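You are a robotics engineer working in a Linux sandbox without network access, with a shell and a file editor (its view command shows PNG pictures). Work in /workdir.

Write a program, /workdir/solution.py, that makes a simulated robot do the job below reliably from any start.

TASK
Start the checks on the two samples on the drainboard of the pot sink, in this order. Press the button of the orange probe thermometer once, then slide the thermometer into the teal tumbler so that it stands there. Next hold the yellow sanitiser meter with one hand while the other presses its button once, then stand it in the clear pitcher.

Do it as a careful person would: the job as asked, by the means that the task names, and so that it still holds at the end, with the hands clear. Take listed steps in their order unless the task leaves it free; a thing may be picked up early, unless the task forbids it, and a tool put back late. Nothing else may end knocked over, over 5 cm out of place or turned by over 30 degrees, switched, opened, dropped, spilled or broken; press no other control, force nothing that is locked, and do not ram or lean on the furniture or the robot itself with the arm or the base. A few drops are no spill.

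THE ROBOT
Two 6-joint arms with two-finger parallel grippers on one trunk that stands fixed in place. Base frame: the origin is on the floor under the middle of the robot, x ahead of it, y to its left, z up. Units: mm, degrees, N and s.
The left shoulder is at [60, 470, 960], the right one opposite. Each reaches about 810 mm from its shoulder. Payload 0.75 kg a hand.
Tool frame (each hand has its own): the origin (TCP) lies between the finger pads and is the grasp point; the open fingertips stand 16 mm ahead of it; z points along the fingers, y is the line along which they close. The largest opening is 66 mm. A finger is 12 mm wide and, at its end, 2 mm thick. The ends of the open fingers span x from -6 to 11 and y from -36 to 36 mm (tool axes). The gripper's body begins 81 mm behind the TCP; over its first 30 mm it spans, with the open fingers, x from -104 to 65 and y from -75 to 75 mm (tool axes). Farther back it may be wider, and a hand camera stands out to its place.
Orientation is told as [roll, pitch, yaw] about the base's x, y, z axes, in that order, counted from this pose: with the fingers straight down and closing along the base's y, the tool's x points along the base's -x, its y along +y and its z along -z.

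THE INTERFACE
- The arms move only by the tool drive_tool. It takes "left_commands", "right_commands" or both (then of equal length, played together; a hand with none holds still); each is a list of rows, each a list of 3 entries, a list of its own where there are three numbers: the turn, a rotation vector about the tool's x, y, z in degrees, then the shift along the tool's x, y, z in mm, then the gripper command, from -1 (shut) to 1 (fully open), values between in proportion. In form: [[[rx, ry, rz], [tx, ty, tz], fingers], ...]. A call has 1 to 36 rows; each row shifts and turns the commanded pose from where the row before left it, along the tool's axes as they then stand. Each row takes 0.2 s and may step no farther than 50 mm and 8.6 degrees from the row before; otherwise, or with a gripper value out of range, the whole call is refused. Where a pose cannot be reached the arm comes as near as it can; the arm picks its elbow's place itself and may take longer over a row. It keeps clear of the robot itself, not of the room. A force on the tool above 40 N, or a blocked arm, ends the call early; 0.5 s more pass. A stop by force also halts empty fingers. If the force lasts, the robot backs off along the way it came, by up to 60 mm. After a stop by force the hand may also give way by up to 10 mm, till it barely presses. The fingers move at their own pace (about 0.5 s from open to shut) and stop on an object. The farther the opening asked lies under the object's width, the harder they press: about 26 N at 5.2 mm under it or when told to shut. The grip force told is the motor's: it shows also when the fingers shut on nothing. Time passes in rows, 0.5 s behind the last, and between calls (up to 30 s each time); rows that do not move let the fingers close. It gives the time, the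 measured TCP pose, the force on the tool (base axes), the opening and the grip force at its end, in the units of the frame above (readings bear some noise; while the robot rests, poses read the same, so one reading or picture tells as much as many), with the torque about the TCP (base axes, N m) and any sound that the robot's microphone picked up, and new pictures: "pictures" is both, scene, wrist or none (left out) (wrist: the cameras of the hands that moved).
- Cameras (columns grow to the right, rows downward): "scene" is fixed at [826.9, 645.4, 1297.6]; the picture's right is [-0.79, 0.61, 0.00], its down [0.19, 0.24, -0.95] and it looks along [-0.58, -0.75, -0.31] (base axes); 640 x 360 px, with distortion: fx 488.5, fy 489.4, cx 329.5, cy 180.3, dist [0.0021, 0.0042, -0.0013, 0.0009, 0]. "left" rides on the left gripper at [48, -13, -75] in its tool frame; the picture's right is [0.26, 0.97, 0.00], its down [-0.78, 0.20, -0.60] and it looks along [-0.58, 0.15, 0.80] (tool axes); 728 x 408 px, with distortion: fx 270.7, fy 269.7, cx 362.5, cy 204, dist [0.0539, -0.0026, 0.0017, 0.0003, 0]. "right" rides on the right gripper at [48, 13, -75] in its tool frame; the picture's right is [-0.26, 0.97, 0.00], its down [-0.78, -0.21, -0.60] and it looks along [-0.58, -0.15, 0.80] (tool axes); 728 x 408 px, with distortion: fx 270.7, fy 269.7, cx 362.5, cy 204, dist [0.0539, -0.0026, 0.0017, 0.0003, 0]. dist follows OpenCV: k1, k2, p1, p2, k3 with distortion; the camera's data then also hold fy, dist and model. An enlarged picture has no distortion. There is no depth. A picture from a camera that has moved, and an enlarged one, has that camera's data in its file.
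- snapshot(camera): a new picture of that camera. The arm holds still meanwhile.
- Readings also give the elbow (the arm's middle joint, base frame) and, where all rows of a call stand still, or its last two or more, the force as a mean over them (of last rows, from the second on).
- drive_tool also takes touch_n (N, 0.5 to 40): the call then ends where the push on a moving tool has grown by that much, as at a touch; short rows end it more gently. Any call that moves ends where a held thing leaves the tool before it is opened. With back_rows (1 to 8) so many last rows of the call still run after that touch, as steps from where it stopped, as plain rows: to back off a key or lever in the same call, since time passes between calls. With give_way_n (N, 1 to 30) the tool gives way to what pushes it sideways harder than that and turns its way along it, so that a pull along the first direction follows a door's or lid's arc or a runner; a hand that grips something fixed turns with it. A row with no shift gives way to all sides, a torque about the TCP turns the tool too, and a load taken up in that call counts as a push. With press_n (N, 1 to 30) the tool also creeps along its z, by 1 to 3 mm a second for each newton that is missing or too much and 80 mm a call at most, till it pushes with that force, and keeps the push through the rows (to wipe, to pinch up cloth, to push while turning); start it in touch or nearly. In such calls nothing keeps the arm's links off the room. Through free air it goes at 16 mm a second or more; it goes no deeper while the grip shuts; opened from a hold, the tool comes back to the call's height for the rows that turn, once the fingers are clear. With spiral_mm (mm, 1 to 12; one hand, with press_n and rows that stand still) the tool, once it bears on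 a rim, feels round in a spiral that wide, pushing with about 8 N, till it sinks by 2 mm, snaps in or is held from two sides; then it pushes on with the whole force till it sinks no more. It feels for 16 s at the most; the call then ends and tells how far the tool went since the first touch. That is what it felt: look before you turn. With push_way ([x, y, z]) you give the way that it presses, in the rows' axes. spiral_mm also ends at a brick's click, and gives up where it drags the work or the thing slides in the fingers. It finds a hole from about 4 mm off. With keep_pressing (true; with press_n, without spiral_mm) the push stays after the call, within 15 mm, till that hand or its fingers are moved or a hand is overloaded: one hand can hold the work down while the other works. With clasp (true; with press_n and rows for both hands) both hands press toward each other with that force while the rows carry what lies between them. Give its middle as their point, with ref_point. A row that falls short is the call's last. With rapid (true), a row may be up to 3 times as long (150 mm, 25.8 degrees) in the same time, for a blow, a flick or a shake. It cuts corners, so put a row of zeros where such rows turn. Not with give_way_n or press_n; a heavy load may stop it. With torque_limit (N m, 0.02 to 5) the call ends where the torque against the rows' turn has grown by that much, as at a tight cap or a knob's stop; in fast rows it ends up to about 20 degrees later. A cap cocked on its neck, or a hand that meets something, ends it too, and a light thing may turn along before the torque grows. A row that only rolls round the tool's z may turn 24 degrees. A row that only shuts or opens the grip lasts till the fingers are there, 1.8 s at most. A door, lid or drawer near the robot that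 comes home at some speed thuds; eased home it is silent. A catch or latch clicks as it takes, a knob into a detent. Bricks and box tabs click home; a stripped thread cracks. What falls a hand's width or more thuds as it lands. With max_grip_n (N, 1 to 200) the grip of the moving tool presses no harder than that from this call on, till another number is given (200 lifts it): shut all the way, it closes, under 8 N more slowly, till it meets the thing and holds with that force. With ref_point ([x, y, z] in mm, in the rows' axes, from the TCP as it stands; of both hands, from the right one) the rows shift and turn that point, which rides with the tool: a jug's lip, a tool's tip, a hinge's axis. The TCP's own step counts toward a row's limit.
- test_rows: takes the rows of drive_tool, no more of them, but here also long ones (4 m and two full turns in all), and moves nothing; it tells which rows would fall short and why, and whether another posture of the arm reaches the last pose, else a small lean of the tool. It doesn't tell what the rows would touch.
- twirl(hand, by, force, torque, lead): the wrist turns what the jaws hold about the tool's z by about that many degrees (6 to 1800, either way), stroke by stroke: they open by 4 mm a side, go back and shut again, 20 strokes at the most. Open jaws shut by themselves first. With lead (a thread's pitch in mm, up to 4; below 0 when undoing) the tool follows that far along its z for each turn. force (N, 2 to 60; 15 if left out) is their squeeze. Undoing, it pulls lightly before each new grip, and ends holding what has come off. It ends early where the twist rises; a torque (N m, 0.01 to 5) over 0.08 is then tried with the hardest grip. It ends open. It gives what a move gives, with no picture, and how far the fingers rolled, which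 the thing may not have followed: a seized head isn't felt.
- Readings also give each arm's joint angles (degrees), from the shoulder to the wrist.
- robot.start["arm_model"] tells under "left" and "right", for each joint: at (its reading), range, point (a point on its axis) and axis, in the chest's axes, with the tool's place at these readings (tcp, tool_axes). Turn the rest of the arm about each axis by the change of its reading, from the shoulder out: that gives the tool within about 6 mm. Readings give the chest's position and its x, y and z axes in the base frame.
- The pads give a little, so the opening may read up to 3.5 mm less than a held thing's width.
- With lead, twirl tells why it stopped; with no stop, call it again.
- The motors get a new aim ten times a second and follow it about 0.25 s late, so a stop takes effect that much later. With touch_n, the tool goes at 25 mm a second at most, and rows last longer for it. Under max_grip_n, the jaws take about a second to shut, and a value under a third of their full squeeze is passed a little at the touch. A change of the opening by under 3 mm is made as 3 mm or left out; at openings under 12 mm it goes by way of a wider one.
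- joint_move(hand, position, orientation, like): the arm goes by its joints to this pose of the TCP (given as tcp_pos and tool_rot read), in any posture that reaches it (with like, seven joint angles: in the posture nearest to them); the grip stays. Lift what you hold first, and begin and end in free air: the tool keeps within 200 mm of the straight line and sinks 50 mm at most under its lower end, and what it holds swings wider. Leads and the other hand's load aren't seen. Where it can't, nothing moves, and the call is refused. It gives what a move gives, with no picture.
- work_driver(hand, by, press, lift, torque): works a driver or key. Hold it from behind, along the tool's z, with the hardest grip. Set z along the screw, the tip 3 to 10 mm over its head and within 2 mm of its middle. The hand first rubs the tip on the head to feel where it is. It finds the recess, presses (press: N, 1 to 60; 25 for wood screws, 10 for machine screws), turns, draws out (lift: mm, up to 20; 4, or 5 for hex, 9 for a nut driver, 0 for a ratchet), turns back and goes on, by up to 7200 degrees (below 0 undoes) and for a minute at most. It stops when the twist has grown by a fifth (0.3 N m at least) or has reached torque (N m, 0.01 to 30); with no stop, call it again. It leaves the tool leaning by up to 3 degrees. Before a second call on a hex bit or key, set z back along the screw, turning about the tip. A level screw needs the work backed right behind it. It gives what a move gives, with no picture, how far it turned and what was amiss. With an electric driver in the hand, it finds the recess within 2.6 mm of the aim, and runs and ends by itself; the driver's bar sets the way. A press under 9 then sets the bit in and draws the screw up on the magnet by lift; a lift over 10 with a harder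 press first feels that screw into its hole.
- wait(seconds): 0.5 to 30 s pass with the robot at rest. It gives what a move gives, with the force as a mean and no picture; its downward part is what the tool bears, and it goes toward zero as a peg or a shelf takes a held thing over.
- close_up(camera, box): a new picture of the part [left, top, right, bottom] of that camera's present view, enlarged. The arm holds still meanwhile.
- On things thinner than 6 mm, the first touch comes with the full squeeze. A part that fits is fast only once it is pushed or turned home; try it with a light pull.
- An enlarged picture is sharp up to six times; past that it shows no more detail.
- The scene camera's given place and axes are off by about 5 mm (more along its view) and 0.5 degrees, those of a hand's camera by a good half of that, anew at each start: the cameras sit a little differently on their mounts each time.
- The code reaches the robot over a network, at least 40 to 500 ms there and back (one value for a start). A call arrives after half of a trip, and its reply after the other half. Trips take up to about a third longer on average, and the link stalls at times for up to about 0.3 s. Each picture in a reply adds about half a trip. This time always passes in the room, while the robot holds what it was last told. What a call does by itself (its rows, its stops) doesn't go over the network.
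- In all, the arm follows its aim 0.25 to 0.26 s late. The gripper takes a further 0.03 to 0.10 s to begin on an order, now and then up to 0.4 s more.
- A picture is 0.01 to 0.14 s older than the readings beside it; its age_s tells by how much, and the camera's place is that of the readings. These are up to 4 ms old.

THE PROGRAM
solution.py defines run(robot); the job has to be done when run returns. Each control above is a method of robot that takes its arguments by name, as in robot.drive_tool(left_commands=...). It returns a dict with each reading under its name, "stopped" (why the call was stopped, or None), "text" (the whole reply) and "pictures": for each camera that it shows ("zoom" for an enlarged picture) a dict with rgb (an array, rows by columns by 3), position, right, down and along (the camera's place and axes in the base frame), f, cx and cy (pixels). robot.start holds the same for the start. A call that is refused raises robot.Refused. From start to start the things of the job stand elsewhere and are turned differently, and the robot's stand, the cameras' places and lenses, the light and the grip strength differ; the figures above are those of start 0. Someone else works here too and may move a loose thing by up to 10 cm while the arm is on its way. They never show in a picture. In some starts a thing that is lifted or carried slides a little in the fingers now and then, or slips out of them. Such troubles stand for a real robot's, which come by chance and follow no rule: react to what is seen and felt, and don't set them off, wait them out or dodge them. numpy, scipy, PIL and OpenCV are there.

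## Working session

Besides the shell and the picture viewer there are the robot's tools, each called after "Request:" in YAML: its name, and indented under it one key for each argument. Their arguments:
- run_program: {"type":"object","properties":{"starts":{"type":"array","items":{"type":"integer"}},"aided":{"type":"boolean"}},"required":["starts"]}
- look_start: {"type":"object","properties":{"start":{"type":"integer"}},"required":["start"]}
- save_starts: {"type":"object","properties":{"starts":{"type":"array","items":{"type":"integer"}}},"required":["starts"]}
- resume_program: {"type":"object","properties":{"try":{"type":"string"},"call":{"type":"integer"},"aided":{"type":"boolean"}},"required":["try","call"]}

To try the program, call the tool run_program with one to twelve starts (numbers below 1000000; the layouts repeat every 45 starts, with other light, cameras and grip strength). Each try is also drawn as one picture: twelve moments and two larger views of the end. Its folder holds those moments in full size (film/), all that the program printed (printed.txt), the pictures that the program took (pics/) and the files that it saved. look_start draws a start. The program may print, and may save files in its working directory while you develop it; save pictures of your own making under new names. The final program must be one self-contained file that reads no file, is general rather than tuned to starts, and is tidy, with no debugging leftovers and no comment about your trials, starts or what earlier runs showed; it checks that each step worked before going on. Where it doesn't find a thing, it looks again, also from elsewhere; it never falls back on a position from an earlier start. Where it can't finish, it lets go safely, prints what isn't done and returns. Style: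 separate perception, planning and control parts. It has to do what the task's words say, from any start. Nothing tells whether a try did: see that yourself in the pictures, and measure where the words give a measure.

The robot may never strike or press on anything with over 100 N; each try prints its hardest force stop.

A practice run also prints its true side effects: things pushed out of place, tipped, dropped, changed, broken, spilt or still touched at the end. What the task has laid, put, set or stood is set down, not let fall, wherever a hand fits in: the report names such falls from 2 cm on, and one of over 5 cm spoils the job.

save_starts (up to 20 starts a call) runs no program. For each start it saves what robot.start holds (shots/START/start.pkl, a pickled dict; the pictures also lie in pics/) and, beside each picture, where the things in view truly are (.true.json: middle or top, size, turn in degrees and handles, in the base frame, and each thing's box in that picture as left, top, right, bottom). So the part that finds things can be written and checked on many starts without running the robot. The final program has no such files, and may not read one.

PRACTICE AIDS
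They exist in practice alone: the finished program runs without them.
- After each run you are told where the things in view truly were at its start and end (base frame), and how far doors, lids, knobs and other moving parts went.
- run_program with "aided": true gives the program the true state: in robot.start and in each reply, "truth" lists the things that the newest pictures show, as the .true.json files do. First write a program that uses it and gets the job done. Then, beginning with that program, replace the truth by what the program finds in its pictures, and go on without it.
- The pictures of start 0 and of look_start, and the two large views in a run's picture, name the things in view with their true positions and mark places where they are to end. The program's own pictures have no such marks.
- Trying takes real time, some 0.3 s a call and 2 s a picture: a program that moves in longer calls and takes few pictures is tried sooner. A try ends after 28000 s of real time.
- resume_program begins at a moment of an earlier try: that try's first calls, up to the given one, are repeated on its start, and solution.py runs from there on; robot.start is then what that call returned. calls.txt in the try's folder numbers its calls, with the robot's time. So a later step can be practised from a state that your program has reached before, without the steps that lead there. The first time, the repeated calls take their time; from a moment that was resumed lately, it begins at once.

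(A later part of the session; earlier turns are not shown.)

Request:
run_program:
  starts: [150,151,152,153,154,155,156,157,158,159,160,161]
  aided: true

```text
start 150: the program ran to its end; ended at 455 s after 219 calls; force stops 0; side effects: none; picture: runs/037_start150/film.png
truly, at the start (base frame, mm): probe thermometer on key middle [575.0, 200.0, 922.0], slid to -0.0 (shut 0.0, open 4.0); probe thermometer middle [566.0, 108.0, 904.0], turned -5.0 degrees; teal cup top [308.0, 120.0, 897.0], turned 88.0 degrees; sanitiser meter middle [380.0, 74.0, 904.0], turned 180.0 degrees; sanitiser meter on key middle [380.0, -23.0, 922.0], slid to -0.0 (shut 0.0, open 4.0); pitcher middle [412.0, -148.0, 977.0], turned 0.0 degrees; tumbler middle [308.0, 120.0, 956.0], turned 88.0 degrees
truly, at the end (base frame, mm): probe thermometer middle [321.0, 122.0, 1009.0], turned -87.0 degrees; teal cup top [308.0, 120.0, 897.0], turned 88.0 degrees; sanitiser meter middle [369.0, -150.0, 1004.0], turned -89.0 degrees; sanitiser meter on key middle [305.0, -150.0, 1079.0], slid to -0.0 (shut 0.0, open 4.0); pitcher middle [412.0, -148.0, 977.0], turned 0.0 degrees; tumbler middle [308.0, 120.0, 956.0], turned 88.0 degrees
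truly, parts that move: probe thermometer on key slides from 0 (shut) to 4 (open) mm: -0 at the start, -0 to 3.8 on the way, -0 at the end; sanitiser meter on key slides from 0 (shut) to 4 (open) mm: -0 at the start, -0 to 4 on the way, -0 at the end
Trouble: the meter is not where it was
Trouble: the right arm stopped: stopped in row 5 (right hand): the held thing left the tool; the commanded pose is now the measured one
Trouble: the right arm stopped: stopped in row 9 (right hand): the held thing left the tool; the commanded pose is now the measured one

start 151: the program ran to its end; ended at 326 s after 149 calls; force stops 0; side effects: none; picture: runs/037_start151/film.png
truly, at the start (base frame, mm): probe thermometer on key middle [461.0, 166.0, 922.0], slid to -0.0 (shut 0.0, open 4.0); probe thermometer middle [482.0, 76.0, 904.0], turned 13.0 degrees; teal cup top [457.0, 277.0, 897.0], turned -164.0 degrees; sanitiser meter middle [361.0, 118.0, 904.0], turned 179.0 degrees; sanitiser meter on key middle [360.0, 22.0, 922.0], slid to -0.0 (shut 0.0, open 4.0); tumbler middle [457.0, 277.0, 956.0], turned -164.0 degrees; pitcher middle [407.0, -188.0, 977.0], turned 169.0 degrees
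truly, at the end (base frame, mm): probe thermometer middle [457.0, 264.0, 1009.0], turned 179.0 degrees; sanitiser meter middle [440.0, -183.0, 1004.0], turned -15.0 degrees; sanitiser meter on key middle [450.0, -152.0, 1097.0], slid to -0.0 (shut 0.0, open 4.0); tumbler middle [457.0, 277.0, 956.0], turned -164.0 degrees; pitcher middle [407.0, -188.0, 977.0], turned 169.0 degrees
truly, parts that move: probe thermometer on key slides from 0 (shut) to 4 (open) mm: -0 at the start, -0 to 2.6 on the way, -0 at the end; sanitiser meter on key slides from 0 (shut) to 4 (open) mm: -0 at the start, -0 to 3.5 on the way, -0 at the end

start 152: the program ran to its end; ended at 327 s after 157 calls; force stops 0; side effects: none; picture: runs/037_start152/film.png
truly, at the start (base frame, mm): probe thermometer on key middle [462.0, 302.0, 922.0], slid to -0.0 (shut 0.0, open 4.0); probe thermometer middle [460.0, 209.0, 904.0], turned -2.0 degrees; teal cup top [370.0, 276.0, 897.0], turned -90.0 degrees; sanitiser meter middle [380.0, 117.0, 904.0], turned 180.0 degrees; sanitiser meter on key middle [380.0, 21.0, 922.0], slid to -0.0 (shut 0.0, open 4.0); pitcher middle [356.0, -153.0, 977.0], turned 67.0 degrees; tumbler middle [370.0, 276.0, 956.0], turned -90.0 degrees
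truly, at the end (base frame, mm): probe thermometer on key middle [394.0, 273.0, 1102.0], slid to -0.0 (shut 0.0, open 4.0); probe thermometer middle [383.0, 274.0, 1009.0], turned -94.0 degrees; teal cup top [370.0, 276.0, 897.0], turned -90.0 degrees; sanitiser meter middle [356.0, -185.0, 1004.0], turned -92.0 degrees; sanitiser meter on key middle [389.0, -186.0, 1097.0], slid to -0.0 (shut 0.0, open 4.0); tumbler middle [370.0, 276.0, 956.0], turned -90.0 degrees; pitcher middle [357.0, -152.0, 977.0], turned 67.0 degrees
truly, parts that move: probe thermometer on key slides from 0 (shut) to 4 (open) mm: -0 at the start, -0 to 3.3 on the way, -0 at the end; sanitiser meter on key slides from 0 (shut) to 4 (open) mm: -0 at the start, -0 to 3.1 on the way, -0 at the end

start 153: the program ran to its end; ended at 124 s after 61 calls; force stops 0; side effects: none; picture: runs/037_start153/film.png
truly, at the start (base frame, mm): probe thermometer on key middle [697.0, 239.0, 922.0], slid to -0.0 (shut 0.0, open 4.0); probe thermometer middle [633.0, 172.0, 904.0], turned -44.0 degrees; teal cup top [356.0, 272.0, 897.0], turned -171.0 degrees; sanitiser meter middle [460.0, 192.0, 904.0], turned 180.0 degrees; sanitiser meter on key middle [460.0, 95.0, 922.0], slid to -0.0 (shut 0.0, open 4.0); pitcher sink top [391.0, -20.0, 897.0], turned -85.0 degrees; tumbler middle [356.0, 272.0, 956.0], turned -171.0 degrees; pitcher middle [394.0, -52.0, 977.0], turned -85.0 degrees
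truly, at the end (base frame, mm): probe thermometer on key middle [740.0, 205.0, 922.0], slid to -0.0 (shut 0.0, open 4.0); probe thermometer middle [701.0, 121.0, 904.0], turned -25.0 degrees; teal cup top [356.0, 272.0, 897.0], turned -171.0 degrees; sanitiser meter middle [460.0, 192.0, 904.0], turned 180.0 degrees; sanitiser meter on key middle [460.0, 95.0, 922.0], slid to -0.0 (shut 0.0, open 4.0); tumbler middle [356.0, 272.0, 956.0], turned -171.0 degrees; pitcher middle [394.0, -52.0, 977.0], turned -85.0 degrees
truly, parts that move: probe thermometer on key slides from 0 (shut) to 4 (open) mm: -0 at the start, -0 to 2.4 on the way, -0 at the end; sanitiser meter on key slides from 0 (shut) to 4 (open) mm: -0 at the start, -0 to -0 on the way, -0 at the end
Trouble: the thermometer is not where it was
Trouble: no hand gets at the thermometer
Trouble: no hand gets at the thermometer
Trouble: no hand gets at the thermometer
Trouble: no hand gets at the thermometer
Trouble: no hand gets at the thermometer
Trouble: no hand gets at the thermometer
Trouble: no hand gets at the thermometer
Not done: stand the thermometer in the tumbler; press the meter's button; stand the meter in the pitcher

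start 154: the program ran to its end; ended at 380 s after 147 calls; force stops 0; side effects: none; picture: runs/037_start154/film.png
truly, at the start (base frame, mm): probe thermometer on key middle [574.0, 133.0, 922.0], slid to -0.0 (shut 0.0, open 4.0); probe thermometer middle [538.0, 48.0, 904.0], turned -23.0 degrees; teal cup top [484.0, 248.0, 897.0], turned 130.0 degrees; sanitiser meter middle [430.0, 52.0, 904.0], turned 180.0 degrees; sanitiser meter on key middle [430.0, -45.0, 922.0], slid to -0.0 (shut 0.0, open 4.0); pitcher middle [477.0, -165.0, 977.0], turned 2.0 degrees; tumbler middle [484.0, 248.0, 956.0], turned 130.0 degrees
truly, at the end (base frame, mm): probe thermometer on key middle [507.0, 257.0, 1103.0], slid to -0.0 (shut 0.0, open 4.0); probe thermometer middle [496.0, 254.0, 1009.0], turned -58.0 degrees; teal cup top [484.0, 248.0, 897.0], turned 130.0 degrees; sanitiser meter middle [456.0, -167.0, 1004.0], turned -92.0 degrees; sanitiser meter on key middle [489.0, -169.0, 1097.0], slid to -0.0 (shut 0.0, open 4.0); tumbler middle [484.0, 248.0, 956.0], turned 130.0 degrees; pitcher middle [477.0, -165.0, 977.0], turned 2.0 degrees
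truly, parts that move: probe thermometer on key slides from 0 (shut) to 4 (open) mm: -0 at the start, -0 to 3 on the way, -0 at the end; sanitiser meter on key slides from 0 (shut) to 4 (open) mm: -0 at the start, -0 to 2.7 on the way, -0 at the end

start 155: the program ran to its end; ended at 310 s after 156 calls; force stops 0; side effects: none; picture: runs/037_start155/film.png
truly, at the start (base frame, mm): probe thermometer on key middle [615.0, 239.0, 922.0], slid to -0.0 (shut 0.0, open 4.0); probe thermometer middle [595.0, 149.0, 904.0], turned -12.0 degrees; teal cup top [443.0, 279.0, 897.0], turned 80.0 degrees; sanitiser meter middle [399.0, 91.0, 904.0], turned 180.0 degrees; sanitiser meter on key middle [399.0, -5.0, 922.0], slid to -0.0 (shut 0.0, open 4.0); tumbler middle [443.0, 279.0, 956.0], turned 80.0 degrees; pitcher middle [415.0, -178.0, 977.0], turned 18.0 degrees
truly, at the end (base frame, mm): probe thermometer on key middle [465.0, 284.0, 1103.0], slid to -0.0 (shut 0.0, open 4.0); probe thermometer middle [455.0, 282.0, 1009.0], turned -77.0 degrees; teal cup top [443.0, 279.0, 897.0], turned 80.0 degrees; sanitiser meter middle [389.0, -177.0, 1004.0], turned -16.0 degrees; sanitiser meter on key middle [398.0, -146.0, 1097.0], slid to -0.0 (shut 0.0, open 4.0); pitcher middle [415.0, -178.0, 977.0], turned 18.0 degrees; tumbler middle [443.0, 279.0, 956.0], turned 80.0 degrees
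truly, parts that move: probe thermometer on key slides from 0 (shut) to 4 (open) mm: -0 at the start, -0 to 3.1 on the way, -0 at the end; sanitiser meter on key slides from 0 (shut) to 4 (open) mm: -0 at the start, -0 to 3.1 on the way, -0 at the end
Trouble: the right hand does not see the meter

start 156: the program ran to its end; ended at 500 s after 223 calls; force stops 0; side effects: none; picture: runs/037_start156/film.png
truly, at the start (base frame, mm): probe thermometer on key middle [574.0, -161.0, 922.0], slid to -0.0 (shut 0.0, open 4.0); probe thermometer middle [599.0, -72.0, 904.0], turned 164.0 degrees; teal cup top [423.0, 146.0, 897.0], turned -89.0 degrees; sanitiser meter middle [460.0, -68.0, 904.0], turned 156.0 degrees; sanitiser meter on key middle [421.0, -157.0, 922.0], slid to -0.0 (shut 0.0, open 4.0); pitcher sink top [380.0, -329.0, 897.0], turned 0.0 degrees; pitcher middle [412.0, -329.0, 977.0], turned 0.0 degrees; tumbler middle [423.0, 146.0, 956.0], turned -89.0 degrees
truly, at the end (base frame, mm): probe thermometer middle [419.0, 134.0, 1009.0], turned 159.0 degrees; teal cup top [423.0, 146.0, 897.0], turned -89.0 degrees; sanitiser meter middle [384.0, -318.0, 1005.0], turned -31.0 degrees; sanitiser meter on key middle [403.0, -292.0, 1097.0], slid to -0.0 (shut 0.0, open 4.0); pitcher middle [412.0, -329.0, 977.0], turned 0.0 degrees; tumbler middle [423.0, 146.0, 956.0], turned -89.0 degrees
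truly, parts that move: probe thermometer on key slides from 0 (shut) to 4 (open) mm: -0 at the start, -0 to 4 on the way, -0 at the end; sanitiser meter on key slides from 0 (shut) to 4 (open) mm: -0 at the start, -0 to 3.7 on the way, -0 at the end
Trouble: the thermometer is not seen in the right hand
Trouble: the right arm stopped: stopped in row 1 (right hand): the held thing left the tool; the commanded pose is now the measured one
Trouble: the right arm stopped: stopped in row 9 (right hand): the held thing left the tool; the commanded pose is now the measured one

start 157: the program ran to its end; ended at 292 s after 132 calls; force stops 0; side effects: none; picture: runs/037_start157/film.png
truly, at the start (base frame, mm): probe thermometer on key middle [510.0, 91.0, 922.0], slid to -0.0 (shut 0.0, open 4.0); probe thermometer middle [504.0, 183.0, 904.0], turned -176.0 degrees; teal cup top [395.0, 276.0, 897.0], turned 130.0 degrees; sanitiser meter middle [430.0, 62.0, 904.0], turned 180.0 degrees; sanitiser meter on key middle [430.0, -35.0, 922.0], slid to -0.0 (shut 0.0, open 4.0); tumbler middle [395.0, 276.0, 956.0], turned 130.0 degrees; pitcher middle [578.0, -125.0, 977.0], turned -14.0 degrees
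truly, at the end (base frame, mm): probe thermometer middle [391.0, 264.0, 1009.0], turned 170.0 degrees; teal cup top [395.0, 276.0, 897.0], turned 130.0 degrees; sanitiser meter middle [557.0, -111.0, 1004.0], turned -71.0 degrees; sanitiser meter on key middle [588.0, -102.0, 1097.0], slid to -0.0 (shut 0.0, open 4.0); tumbler middle [395.0, 276.0, 956.0], turned 130.0 degrees; pitcher middle [578.0, -125.0, 977.0], turned -14.0 degrees
truly, parts that move: probe thermometer on key slides from 0 (shut) to 4 (open) mm: -0 at the start, -0 to 4 on the way, -0 at the end; sanitiser meter on key slides from 0 (shut) to 4 (open) mm: -0 at the start, -0 to 3.5 on the way, -0 at the end

start 158: the program ran to its end; ended at 381 s after 178 calls; force stops 0; side effects: none; picture: runs/037_start158/film.png
truly, at the start (base frame, mm): probe thermometer on key middle [512.0, -97.0, 922.0], slid to -0.0 (shut 0.0, open 4.0); probe thermometer middle [565.0, -22.0, 904.0], turned 145.0 degrees; teal cup top [308.0, 125.0, 897.0], turned -179.0 degrees; sanitiser meter middle [380.0, 53.0, 904.0], turned 180.0 degrees; sanitiser meter on key middle [380.0, -43.0, 922.0], slid to -0.0 (shut 0.0, open 4.0); pitcher middle [368.0, -154.0, 977.0], turned -176.0 degrees; tumbler middle [308.0, 125.0, 956.0], turned -179.0 degrees
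truly, at the end (base frame, mm): probe thermometer on key middle [307.0, 149.0, 1102.0], slid to -0.0 (shut 0.0, open 4.0); probe thermometer middle [307.0, 137.0, 1009.0], turned 2.0 degrees; teal cup top [308.0, 125.0, 897.0], turned -179.0 degrees; sanitiser meter middle [402.0, -140.0, 1004.0], turned -13.0 degrees; sanitiser meter on key middle [410.0, -108.0, 1097.0], slid to -0.0 (shut 0.0, open 4.0); pitcher middle [368.0, -154.0, 977.0], turned -176.0 degrees; tumbler middle [308.0, 125.0, 956.0], turned -179.0 degrees
truly, parts that move: probe thermometer on key slides from 0 (shut) to 4 (open) mm: -0 at the start, -0 to 4 on the way, -0 at the end; sanitiser meter on key slides from 0 (shut) to 4 (open) mm: -0 at the start, -0 to 4 on the way, -0 at the end
Trouble: the thermometer is not where it was

start 159: the program ran to its end; ended at 374 s after 153 calls; force stops 0; side effects: none; picture: runs/037_start159/film.png
truly, at the start (base frame, mm): probe thermometer on key middle [475.0, -129.0, 922.0], slid to -0.0 (shut 0.0, open 4.0); probe thermometer middle [567.0, -122.0, 904.0], turned 95.0 degrees; teal cup top [430.0, 239.0, 897.0], turned -154.0 degrees; sanitiser meter middle [409.0, 27.0, 904.0], turned -95.0 degrees; sanitiser meter on key middle [505.0, 18.0, 922.0], slid to -0.0 (shut 0.0, open 4.0); pitcher middle [412.0, -245.0, 977.0], turned 0.0 degrees; tumbler middle [430.0, 239.0, 956.0], turned -154.0 degrees
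truly, at the end (base frame, mm): probe thermometer middle [433.0, 226.0, 1009.0], turned -162.0 degrees; teal cup top [430.0, 239.0, 897.0], turned -154.0 degrees; sanitiser meter middle [376.0, -233.0, 1004.0], turned 17.0 degrees; sanitiser meter on key middle [368.0, -202.0, 1097.0], slid to -0.0 (shut 0.0, open 4.0); pitcher middle [412.0, -245.0, 977.0], turned 0.0 degrees; tumbler middle [430.0, 239.0, 956.0], turned -154.0 degrees
truly, parts that move: probe thermometer on key slides from 0 (shut) to 4 (open) mm: -0 at the start, -0 to 3.6 on the way, -0 at the end; sanitiser meter on key slides from 0 (shut) to 4 (open) mm: -0 at the start, -0 to 2.8 on the way, -0 at the end

start 160: the program ran to its end; ended at 424 s after 181 calls; force stops 0; side effects: none; picture: runs/037_start160/film.png
truly, at the start (base frame, mm): probe thermometer on key middle [455.0, 151.0, 922.0], slid to -0.0 (shut 0.0, open 4.0); probe thermometer middle [546.0, 136.0, 904.0], turned 81.0 degrees; sanitiser meter middle [383.0, 91.0, 904.0], turned 180.0 degrees; sanitiser meter on key middle [383.0, -5.0, 922.0], slid to -0.0 (shut 0.0, open 4.0); pitcher middle [415.0, -130.0, 977.0], turned 0.0 degrees; tumbler middle [463.0, 239.0, 956.0], turned 76.0 degrees
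truly, at the end (base frame, mm): probe thermometer middle [453.0, 247.0, 1009.0], turned -130.0 degrees; teal cup top [463.0, 239.0, 897.0], turned 76.0 degrees; sanitiser meter middle [385.0, -118.0, 1004.0], turned -18.0 degrees; sanitiser meter on key middle [396.0, -87.0, 1097.0], slid to -0.0 (shut 0.0, open 4.0); tumbler middle [463.0, 239.0, 956.0], turned 76.0 degrees; pitcher middle [415.0, -130.0, 977.0], turned 0.0 degrees
truly, parts that move: probe thermometer on key slides from 0 (shut) to 4 (open) mm: -0 at the start, -0 to 2.7 on the way, -0 at the end; sanitiser meter on key slides from 0 (shut) to 4 (open) mm: -0 at the start, -0 to 2.6 on the way, -0 at the end
Trouble: the meter is not where it was
Trouble: the left arm stopped: stopped in row 7 (left hand): the held thing left the tool; the commanded pose is now the measured one

start 161: the program ran to its end; ended at 364 s after 136 calls; force stops 0; side effects: none; picture: runs/037_start161/film.png
truly, at the start (base frame, mm): probe thermometer on key middle [554.0, 313.0, 922.0], slid to -0.0 (shut 0.0, open 4.0); probe thermometer middle [533.0, 223.0, 904.0], turned -13.0 degrees; sanitiser meter middle [431.0, 142.0, 904.0], turned 180.0 degrees; sanitiser meter on key middle [431.0, 45.0, 922.0], slid to -0.0 (shut 0.0, open 4.0); tumbler middle [424.0, 343.0, 956.0], turned 13.0 degrees
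truly, at the end (base frame, mm): probe thermometer on key middle [432.0, 320.0, 1102.0], slid to -0.0 (shut 0.0, open 4.0); probe thermometer middle [429.0, 331.0, 1009.0], turned -163.0 degrees; sanitiser meter middle [537.0, -117.0, 1004.0], turned 108.0 degrees; sanitiser meter on key middle [506.0, -126.0, 1097.0], slid to -0.0 (shut 0.0, open 4.0); tumbler middle [424.0, 343.0, 956.0], turned 13.0 degrees; pitcher middle [564.0, -85.0, 977.0], turned 63.0 degrees
truly, parts that move: probe thermometer on key slides from 0 (shut) to 4 (open) mm: -0 at the start, -0 to 2.6 on the way, -0 at the end; sanitiser meter on key slides from 0 (shut) to 4 (open) mm: -0 at the start, -0 to 2.5 on the way, -0 at the end
```

```bash
cd /workdir; dev/log.sh 037_start153 10 56 170 | grep -v "drive" | head -60; sed -n 90,215p dev/src/a_model.py
```

```text
[10 11]   see left tumbler True  (q0.84 d[-18   4  -1  -1   3   0] ok) err [-2.7 -5.5]
[10 11]   see left thermometer True  (q0.85 d[ -7 -11  -9   3   1  -1] ok) err [ 3.1 -6.3 -0. ] [ 2.6 -5.6  0. ]
[10 11]   see left meter True  (q0.78 d[ 4  3 -1 -2 -2 -1] ok) err [ 2.  -5.1  0. ] [ 1.9 -5.6 -0.1]
[10 11]   see left pitcher True  (q0.84 d[-5 10 11 -2 -2  0] ok) err [ 1.4 -3.4] yaw -85.0 handle 135.0 n13 v2 True
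[11 11]   see right tumbler False  err [ 0.8 -2.1]
[11 11]   see right thermometer True  (q0.78 d[  3  29 -43  -1   3   3] ok) err [ 4.5 -3.  -0. ] [ 4.1 -2.4  0. ]
[11 11]   see right meter False  err [ 2.5 -3.7  0. ] [ 2.3 -4.2 -0.1]
[11 11]   see right pitcher True  (q0.84 d[ 3 -5 -3 -2 -1  0] ok) err [ 2.  -4.5] yaw -85.0 handle 135.0 n17 v3 True
[14 21]   see left tumbler True  (q0.86 d[-1  2  6 -1  0  0] ok) err [ 1.7 -2.8]
[14 21]   see left thermometer True  (q0.90 d[ 1 -4 -3  3  1 -1] ok) err [ 5.8 -4.7 -0. ] [ 5.2 -3.9  0. ]
[14 21]   see left meter True  (q0.78 d[ 3  2 -4 -3 -1 -1] ok) err [ 3.6 -5.1  0. ] [ 3.4 -5.6 -0.1]
[14 21]   see left pitcher True  (q0.87 d[-4  7  6 -1 -2  0] ok) err [ 3.2 -4.3] yaw -85.0 handle 135.0 n12 v3 True
[17 23]   see right tumbler False  err [ 2.1 -2.6]
[17 23]   see right thermometer True  (q0.76 d[24  3 -5 -1  1  0] ok) err [ 5.9 -4.2 -0. ] [ 5.3 -3.4  0.1]
[17 23]   see right meter False  err [ 3.4 -4.7  0. ] [ 3.2 -5.2 -0.1]
[17 23]   see right pitcher True  (q0.84 d[ 1  0  0 -2  0  0] ok) err [ 3.2 -3.5] yaw -85.0 handle 135.0 n12 v3 True
[20 29]   see left tumbler True  (q0.78 d[ 3 13  3  1  0  0] ok) err [ 4.8 -3.3]
[20 29]   see left thermometer True  (q0.80 d[  2  -4 -10   2   4  -3] ok) err [ 9.3 -5.4 -0. ] [ 8.8 -4.7  0.1]
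[20 29]   see left meter True  (q0.83 d[ 0 -1  1 -3 -1  0] ok) err [ 7.6 -6.   0. ] [ 7.  -6.5 -0.1]
[20 29]   see left pitcher True  (q0.72 d[-8  2 13 -1 -2  0] ok) err [ 7.6 -5.7] yaw -85.0 handle 135.0 n12 v4 True
[24 40]   see right tumbler True  (q0.65 d[10  6 -3  2 -1  0] ok) err [ 6.5 -3.6]
[24 40]   see right thermometer False  err [10.4 -4.8 -0. ] [ 9.9 -4.1  0. ]
[24 40]   see right meter True  (q0.56 d[-6  2 -5 -3 -4 -4] ok) err [ 6.6 -4.   0.1] [ 6.2 -4.5 -0.1]
[24 40]   see right pitcher True  (q0.76 d[-5 -3  5  0 -2  0] ok) err [ 5.8 -4.1] yaw -85.0 handle 275.0 n2 v5 False
[27 47] press thermometer
[27 47]   choose left 1.6 tip[35.  -3.7 26.3] b-14 s-26 w-59 B
[27 47]   choose left 1.6 tip[35.  -3.7 26.3] b-14 s-26 w-59 B
[31 59]   see left thermometer True  (q0.95 d[-9 -3  3  1  1  0] ok) err [10.3 -5.2 -0. ] [ 9.7 -4.5  0.1]
[32 61]   settled 1.3 [-0.9  0.3  0.7 -0.2 -0.2 -0.2]
[33 63]   settled 2.6 [-1.9  0.7  1.6 -0.2 -0.2 -0.3]
[34 63]   see left thermometer True  (q0.96 d[0 0 3 1 0 0] ok) (q0.96 d[0 0 3 1 0 0] ok) err [ 5.9 -1.5  0. ] [1.4 1.4 0. ]
[34 63] TROUBLE the thermometer is not where it was
[34 63] next_step
[40 79] press thermometer
[40 79]   choose left 3.4 tip[ 34.  -27.1  -2.8] b-0 s-22 w50 A-90
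[40 79]   choose left 3.4 tip[ 34.  -27.1  -2.8] b-0 s-22 w50 A-90
[43 89]   see left thermometer True  (q0.92 d[-2  1 -1  1  1 -1] ok) err [12.7 -6.7 -0. ] [11.3 -6.9  0. ]
[43 89]   settled 0.7 [-0.3 -0.8  0.5 -1.   0.3  0.4]
[44 91]   settled 3.0 [ 1.  -2.6  0.6  0.3  0.3  0.2]
[45 91]   see left thermometer True  (q0.78 d[0 1 1 2 0 0] ok) err [12.8 -6.7 -0. ] [11.3 -6.9  0. ]
[46 94]   settled 2.0 [ 0.  -1.6  1.1  0.1 -0.  -0.2]
[52 103] next_step
[55 111] stand thermometer tumbler
[55 111]   choose None inf 
[55 111]   choose None inf 
[55 111]   choose left 4.1 tip[ -5.4 -10.   -2.8] b-0 s11 w70 B-90
[55 111]   choose left 4.3 tip[ -4.6 -10.   -2.8] b-0 s-11 w70 A-90
[55 111]   choose left 5.1 tip[ -3.3 -10.1  -2.5] b-15 s34 w40 B-90
[55 111]   choose left 5.5 tip[-7.4 -9.5 -2.4] b-0 s-30 w30 A-90
[55 111]   choose left 6.1 tip[-7.4 -9.5 -2.4] b0 s30 w-30 B-90
[55 111]   choose left 6.3 tip[-2.6 -9.5 -2.4] b0 s-30 w-30 A-90
[55 111] pick_up thermometer
[55 111]   choose None inf 
[55 111] TROUBLE no hand gets at the thermometer
[55 111] next_step
[56 111] stand thermometer tumbler
[56 111]   choose None inf 
[56 111]   choose None inf 
[56 111]   choose left 4.1 tip[ -5.4 -10.   -2.8] b-0 s11 w70 B-90
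[56 111]   choose left 4.3 tip[ -4.6 -10.   -2.8] b-0 s-11 w70 A-90


def grid(*axes):
    """Every combination of the given values, as one flat array for each axis."""
    return [a.ravel().astype(float) for a in np.meshgrid(*axes, indexing="ij")]


def ring(radius, z, x=0.0, count=24):
    angle = np.linspace(0, 2 * np.pi, count, endpoint=False)
    return np.c_[x + radius * np.cos(angle), radius * np.sin(angle), np.full(count, z)]


def resample(line, count):
    knots = np.linspace(0, len(line) - 1, count)
    return np.stack([np.interp(knots, range(len(line)), column) for column in np.transpose(line)], -1)


def jacobian(function, size, step=0.02):
    return np.stack([(function(e) - function(-e)) / (2 * step) for e in np.eye(size) * step], -1)


# --- The robot ---

SIDE = {"left": 1, "right": -1}
OTHER = {"left": "right", "right": "left"}
UPPER_ARM, FOREARM, HAND_LENGTH = (60.0, 0.0, 300.0), 300.0, 200.0
MAX_OPENING = 66.0
FINGERTIP = (3.7, 0.0, 16.0)


def shoulder(hand):
    return np.array([60.0, 470.0 * SIDE[hand], 960.0])


def arm_frames(hand, q):
    """The frames of the elbow and the tool at the joint angles q."""
    q, side = np.asarray(q, float), SIDE[hand]
    elbow = (shift(*shoulder(hand)) @ turn(Z, -side * q[..., 0]) @ turn(Y, q[..., 1])
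             @ shift(*UPPER_ARM) @ turn(Y, q[..., 2]))
    tool = (elbow @ shift(z=FOREARM) @ turn(Z, -side * q[..., 3]) @ turn(Y, q[..., 4])
            @ turn(Z, -side * q[..., 5]) @ shift(z=HAND_LENGTH))
    return elbow, tool


def tool_pose(hand, q):
    return arm_frames(hand, q)[1]


def joint_angles(hand, tool):
    """The joint angles for a tool pose, with elbow up and wrist bent down; NaN out of reach."""
    wrist = place(tool, (0, 0, -HAND_LENGTH)) - shoulder(hand)
    upper, crook = length(UPPER_ARM), np.arctan2(UPPER_ARM[X], UPPER_ARM[Z])
    cosine = (length(wrist) ** 2 - upper ** 2 - FOREARM ** 2) / (2 * upper * FOREARM)
    bend = np.arccos(np.where(abs(cosine) <= 1, cosine, np.nan))
    swing = np.arctan2(wrist[..., Y], wrist[..., X])
    lean = (np.arctan2(length(wrist[..., :2]), wrist[..., Z])
            - np.arctan2(FOREARM * np.sin(bend), upper + FOREARM * np.cos(bend)))
    M = turn(Y, -np.degrees(lean + bend)) @ turn(Z, -np.degrees(swing)) @ tool
    side = SIDE[hand]
    return np.degrees(np.stack([
        -side * swing, lean - crook, bend + crook,
        -side * np.arctan2(M[..., 1, 2], M[..., 0, 2]), np.arccos(np.clip(M[..., 2, 2], -1, 1)),
        -side * np.arctan2(M[..., 2, 1], -M[..., 2, 0])], -1))


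def camera_mount(hand):
    """A hand's camera in its tool frame, as built: axes right, down, along."""
    side = SIDE[hand]
    axes = np.array([[0.256 * side, 0.967, 0.0], [-0.776, 0.206 * side, -0.596],
                     [-0.577, 0.153 * side, 0.803]]).T
    return pose(Rotation.from_matrix(axes).as_matrix(), (48.3, -13.0 * side, -75.0))


def finger_balls(opening):
    """Balls (x, y, z, radius) that cover the fingers."""
    finger = [(3.5, 1, 12, 4), (3, 2, 4, 7), (1, 5, -8, 11), (0, 10, -24, 16), (-14, 12, -40, 14),
              (16, 12, -36, 14), (0, 12, -60, 21)]
    return np.array([(x, s * (opening / 2 + y), z, r) for s in (-1, 1) for x, y, z, r in finger])


def body_balls(hand):
    """Balls that cover the gripper's rail, its two camera housings and the wrist."""
    side = SIDE[hand]
    rail = [(x, y, -92, 20) for x in (-13, 13) for y in (-59, -30, 0, 30, 59)]
    housing = [(x, y, z, 23) for x, z in ((-94, -104), (-68, -117)) for y in (-10, 10)]
    camera = [(55, -13 * side, -86, 14), (37, -13 * side, -92, 12)]
    wrist = [(-42, 0, -120, 18), (0, 0, -125, 35), (0, 0, -162, 34), (0, 0, -200, 36)]
    return np.array(rail + housing + camera + wrist, float)


def arm_balls(hand, q, opening):
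    """Centres and radii of balls that cover the whole arm: fingers, gripper, links."""
    elbow, tool = arm_frames(hand, q)
    gripper = np.r_[finger_balls(opening), body_balls(hand)]
    forearm = carry(elbow, [(0, 0, z) for z in range(0, 261, 43)])
    base = shoulder(hand)
    upper = base + (place(elbow) - base)[..., None, :] * np.linspace(0.1, 0.85, 5)[:, None]
    centres = np.concatenate([carry(tool, gripper[:, :3]), forearm, upper], -2)
    return centres, np.r_[gripper[:, 3], [36] * 7, [48] * 5]


FINGER_BALL_COUNT = len(finger_balls(0))


def finger_hulls(opening):
    """Sets of points whose convex hulls just contain the fingers."""
    blade = [(16.5, -2.5, 10, 1.5), (-21, -18, 16, 17)]
    root = [(-20, -18, 16, 17), (-29, -24, 28, 22), (-72, -28, 24, 26)]
    return [np.array([(x, s * (opening / 2 + y), z) for z, low, high, outer in sections
                      for x in (low, high) for y in (-0.5, outer)])
            for s in (-1, 1) for sections in (blade, root)]


def finger_outlines(hand):
    """The outlines of the open fingertips as the hand's camera sees them, in the tool frame."""
    near = [(11.9, -49.1, -8), (9.0, -33.3, 16), (-1.4, -33.2, 16), (-14.4, -36.9, -16)]
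    far = [(-14.5, 36.5, -20), (-1.5, 32.8, 16), (8.7, 32.8, 16), (13.3, 44.8, -8)]
    return (np.array([near, far]) * (1, SIDE[hand], 1))[:, ::SIDE[hand]]


# --- The things ---

# The board's frame lies in its front left corner, under the middle of its rolled rims; x runs to
# the back and y to the left. The sink begins at its right edge, and a clear tub stands at its back.
BOARD_Z, BOARD_WIDTH = 893.0, 605.0
RIM_HEIGHT, RIM_RADIUS = 32.0, 19.0
```

View /workdir/runs/037_start153/film.png

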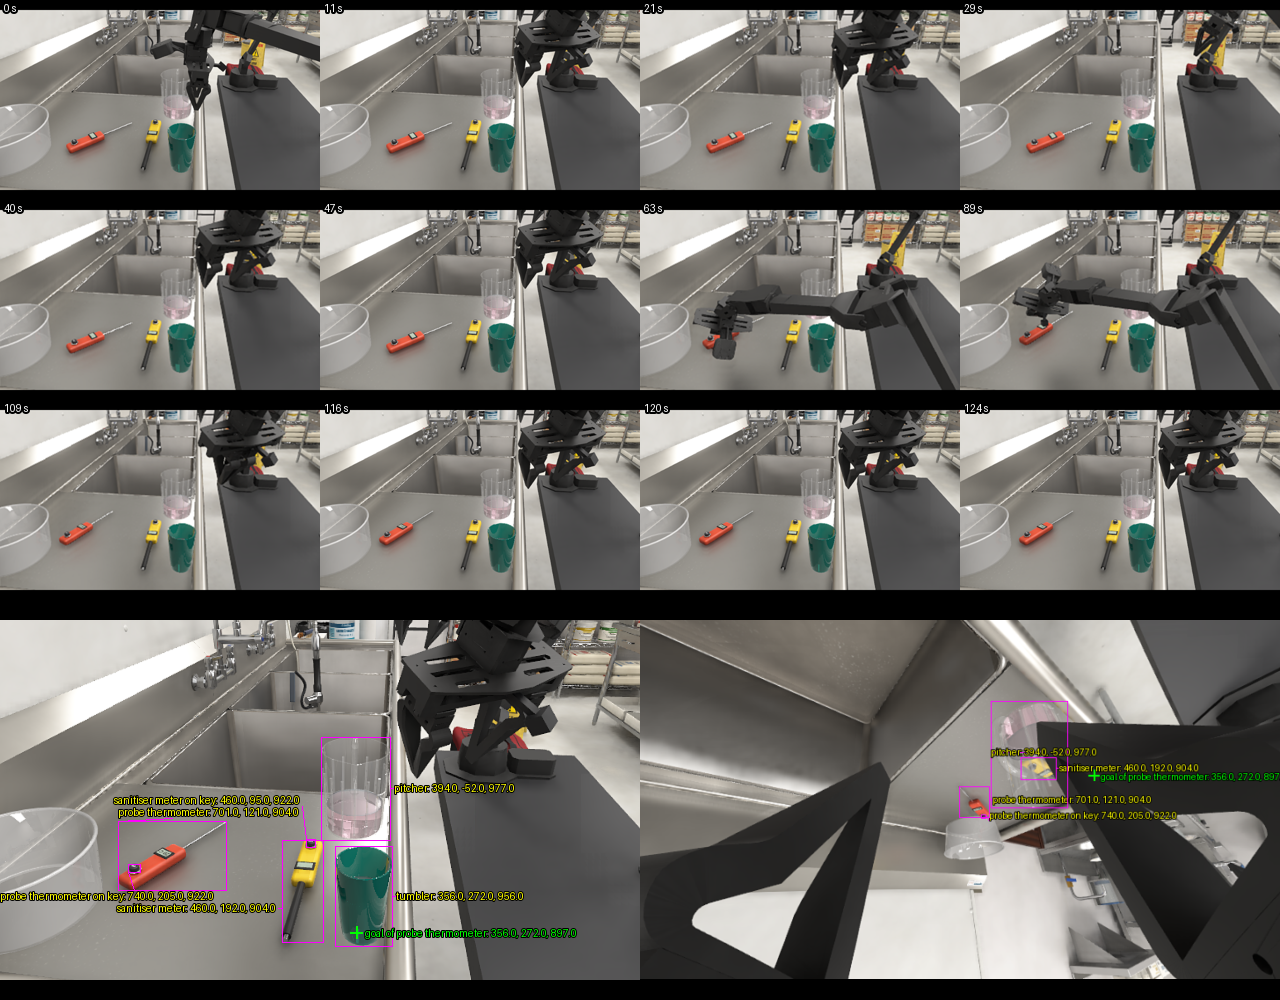

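```bash
cd /workdir/dev; grep -c . fuzz2.txt; grep -c FAIL fuzz2.txt; grep FAIL fuzz2.txt | cut -c1-250 | head; grep '!' fuzz2.txt | cut -c1-250 | head; ps aux | grep -c fuzz; wc -l src/*; cat t85.py
```

```text
108
0
5
   309 src/a_model.py
   485 src/b_see.py
   288 src/c_world.py
   548 src/d_plan.py
   130 src/e_ctl.py
   378 src/f_job.py
  2138 total
from fuzz import *
w, rng = disturbed(int(sys.argv[1])); p = Planner(w, start(0)['pictures']); th = THERMOMETER; v = TUMBLER
pr = p.prospects(th, lambda h, g: p.insertion(th, v, h, g)[0]); ow = 2.5 + p.least(pr); picks = p.picks(th, pr, ow)
print('ow', ow, p.choose(th, picks)[0], w.board[:2, 3], w.tub)
for name, holds in (('pinch', pinches(th, w.pose(th))), ('slide', p.SLIDES)):
    for _ in range(10):
        c, h, way = p.choose(th, holds)
        if h is None: print(name, 'none'); break
        print(name, h, round(c, 1), desc(way[AT]), p.dragging(th, h, way[AT], holds.openings[AT], picks)[0]); holds = holds.without(h, way)
for h in SIDE:
    sp = Space(w, h, th); tools = w.pose(th) @ pinches(th, w.pose(th)).ways
    print(h, 'pinch reach', np.isfinite(sp.reach(tools)[1]).sum(), np.isfinite(sp.costs(tools, (54, 54, 20, 20))).sum(), end=' ')
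    tools = w.pose(th) @ p.SLIDES.ways; print('slide reach', np.isfinite(sp.reach(tools)[1]).sum(), np.isfinite(sp.costs(tools, 2)).sum(), np.isfinite(sp.costs(tools, 2) + p.SLIDES.costs[h]).sum())
for yaw in range(0, 360, 30):
    row = ''
    for y in range(-100, 200, 30):
        row += ' '
        for x in (500, 530, 560):
            w.put_on_board(th, shift(x, y, 904) @ turn(Z, yaw)); c = p.choose(th, picks)[0]; row += str(min(int(c), 9)) if np.isfinite(c) else '.'
    if yaw < 130: print(yaw, row)
    else: break
```

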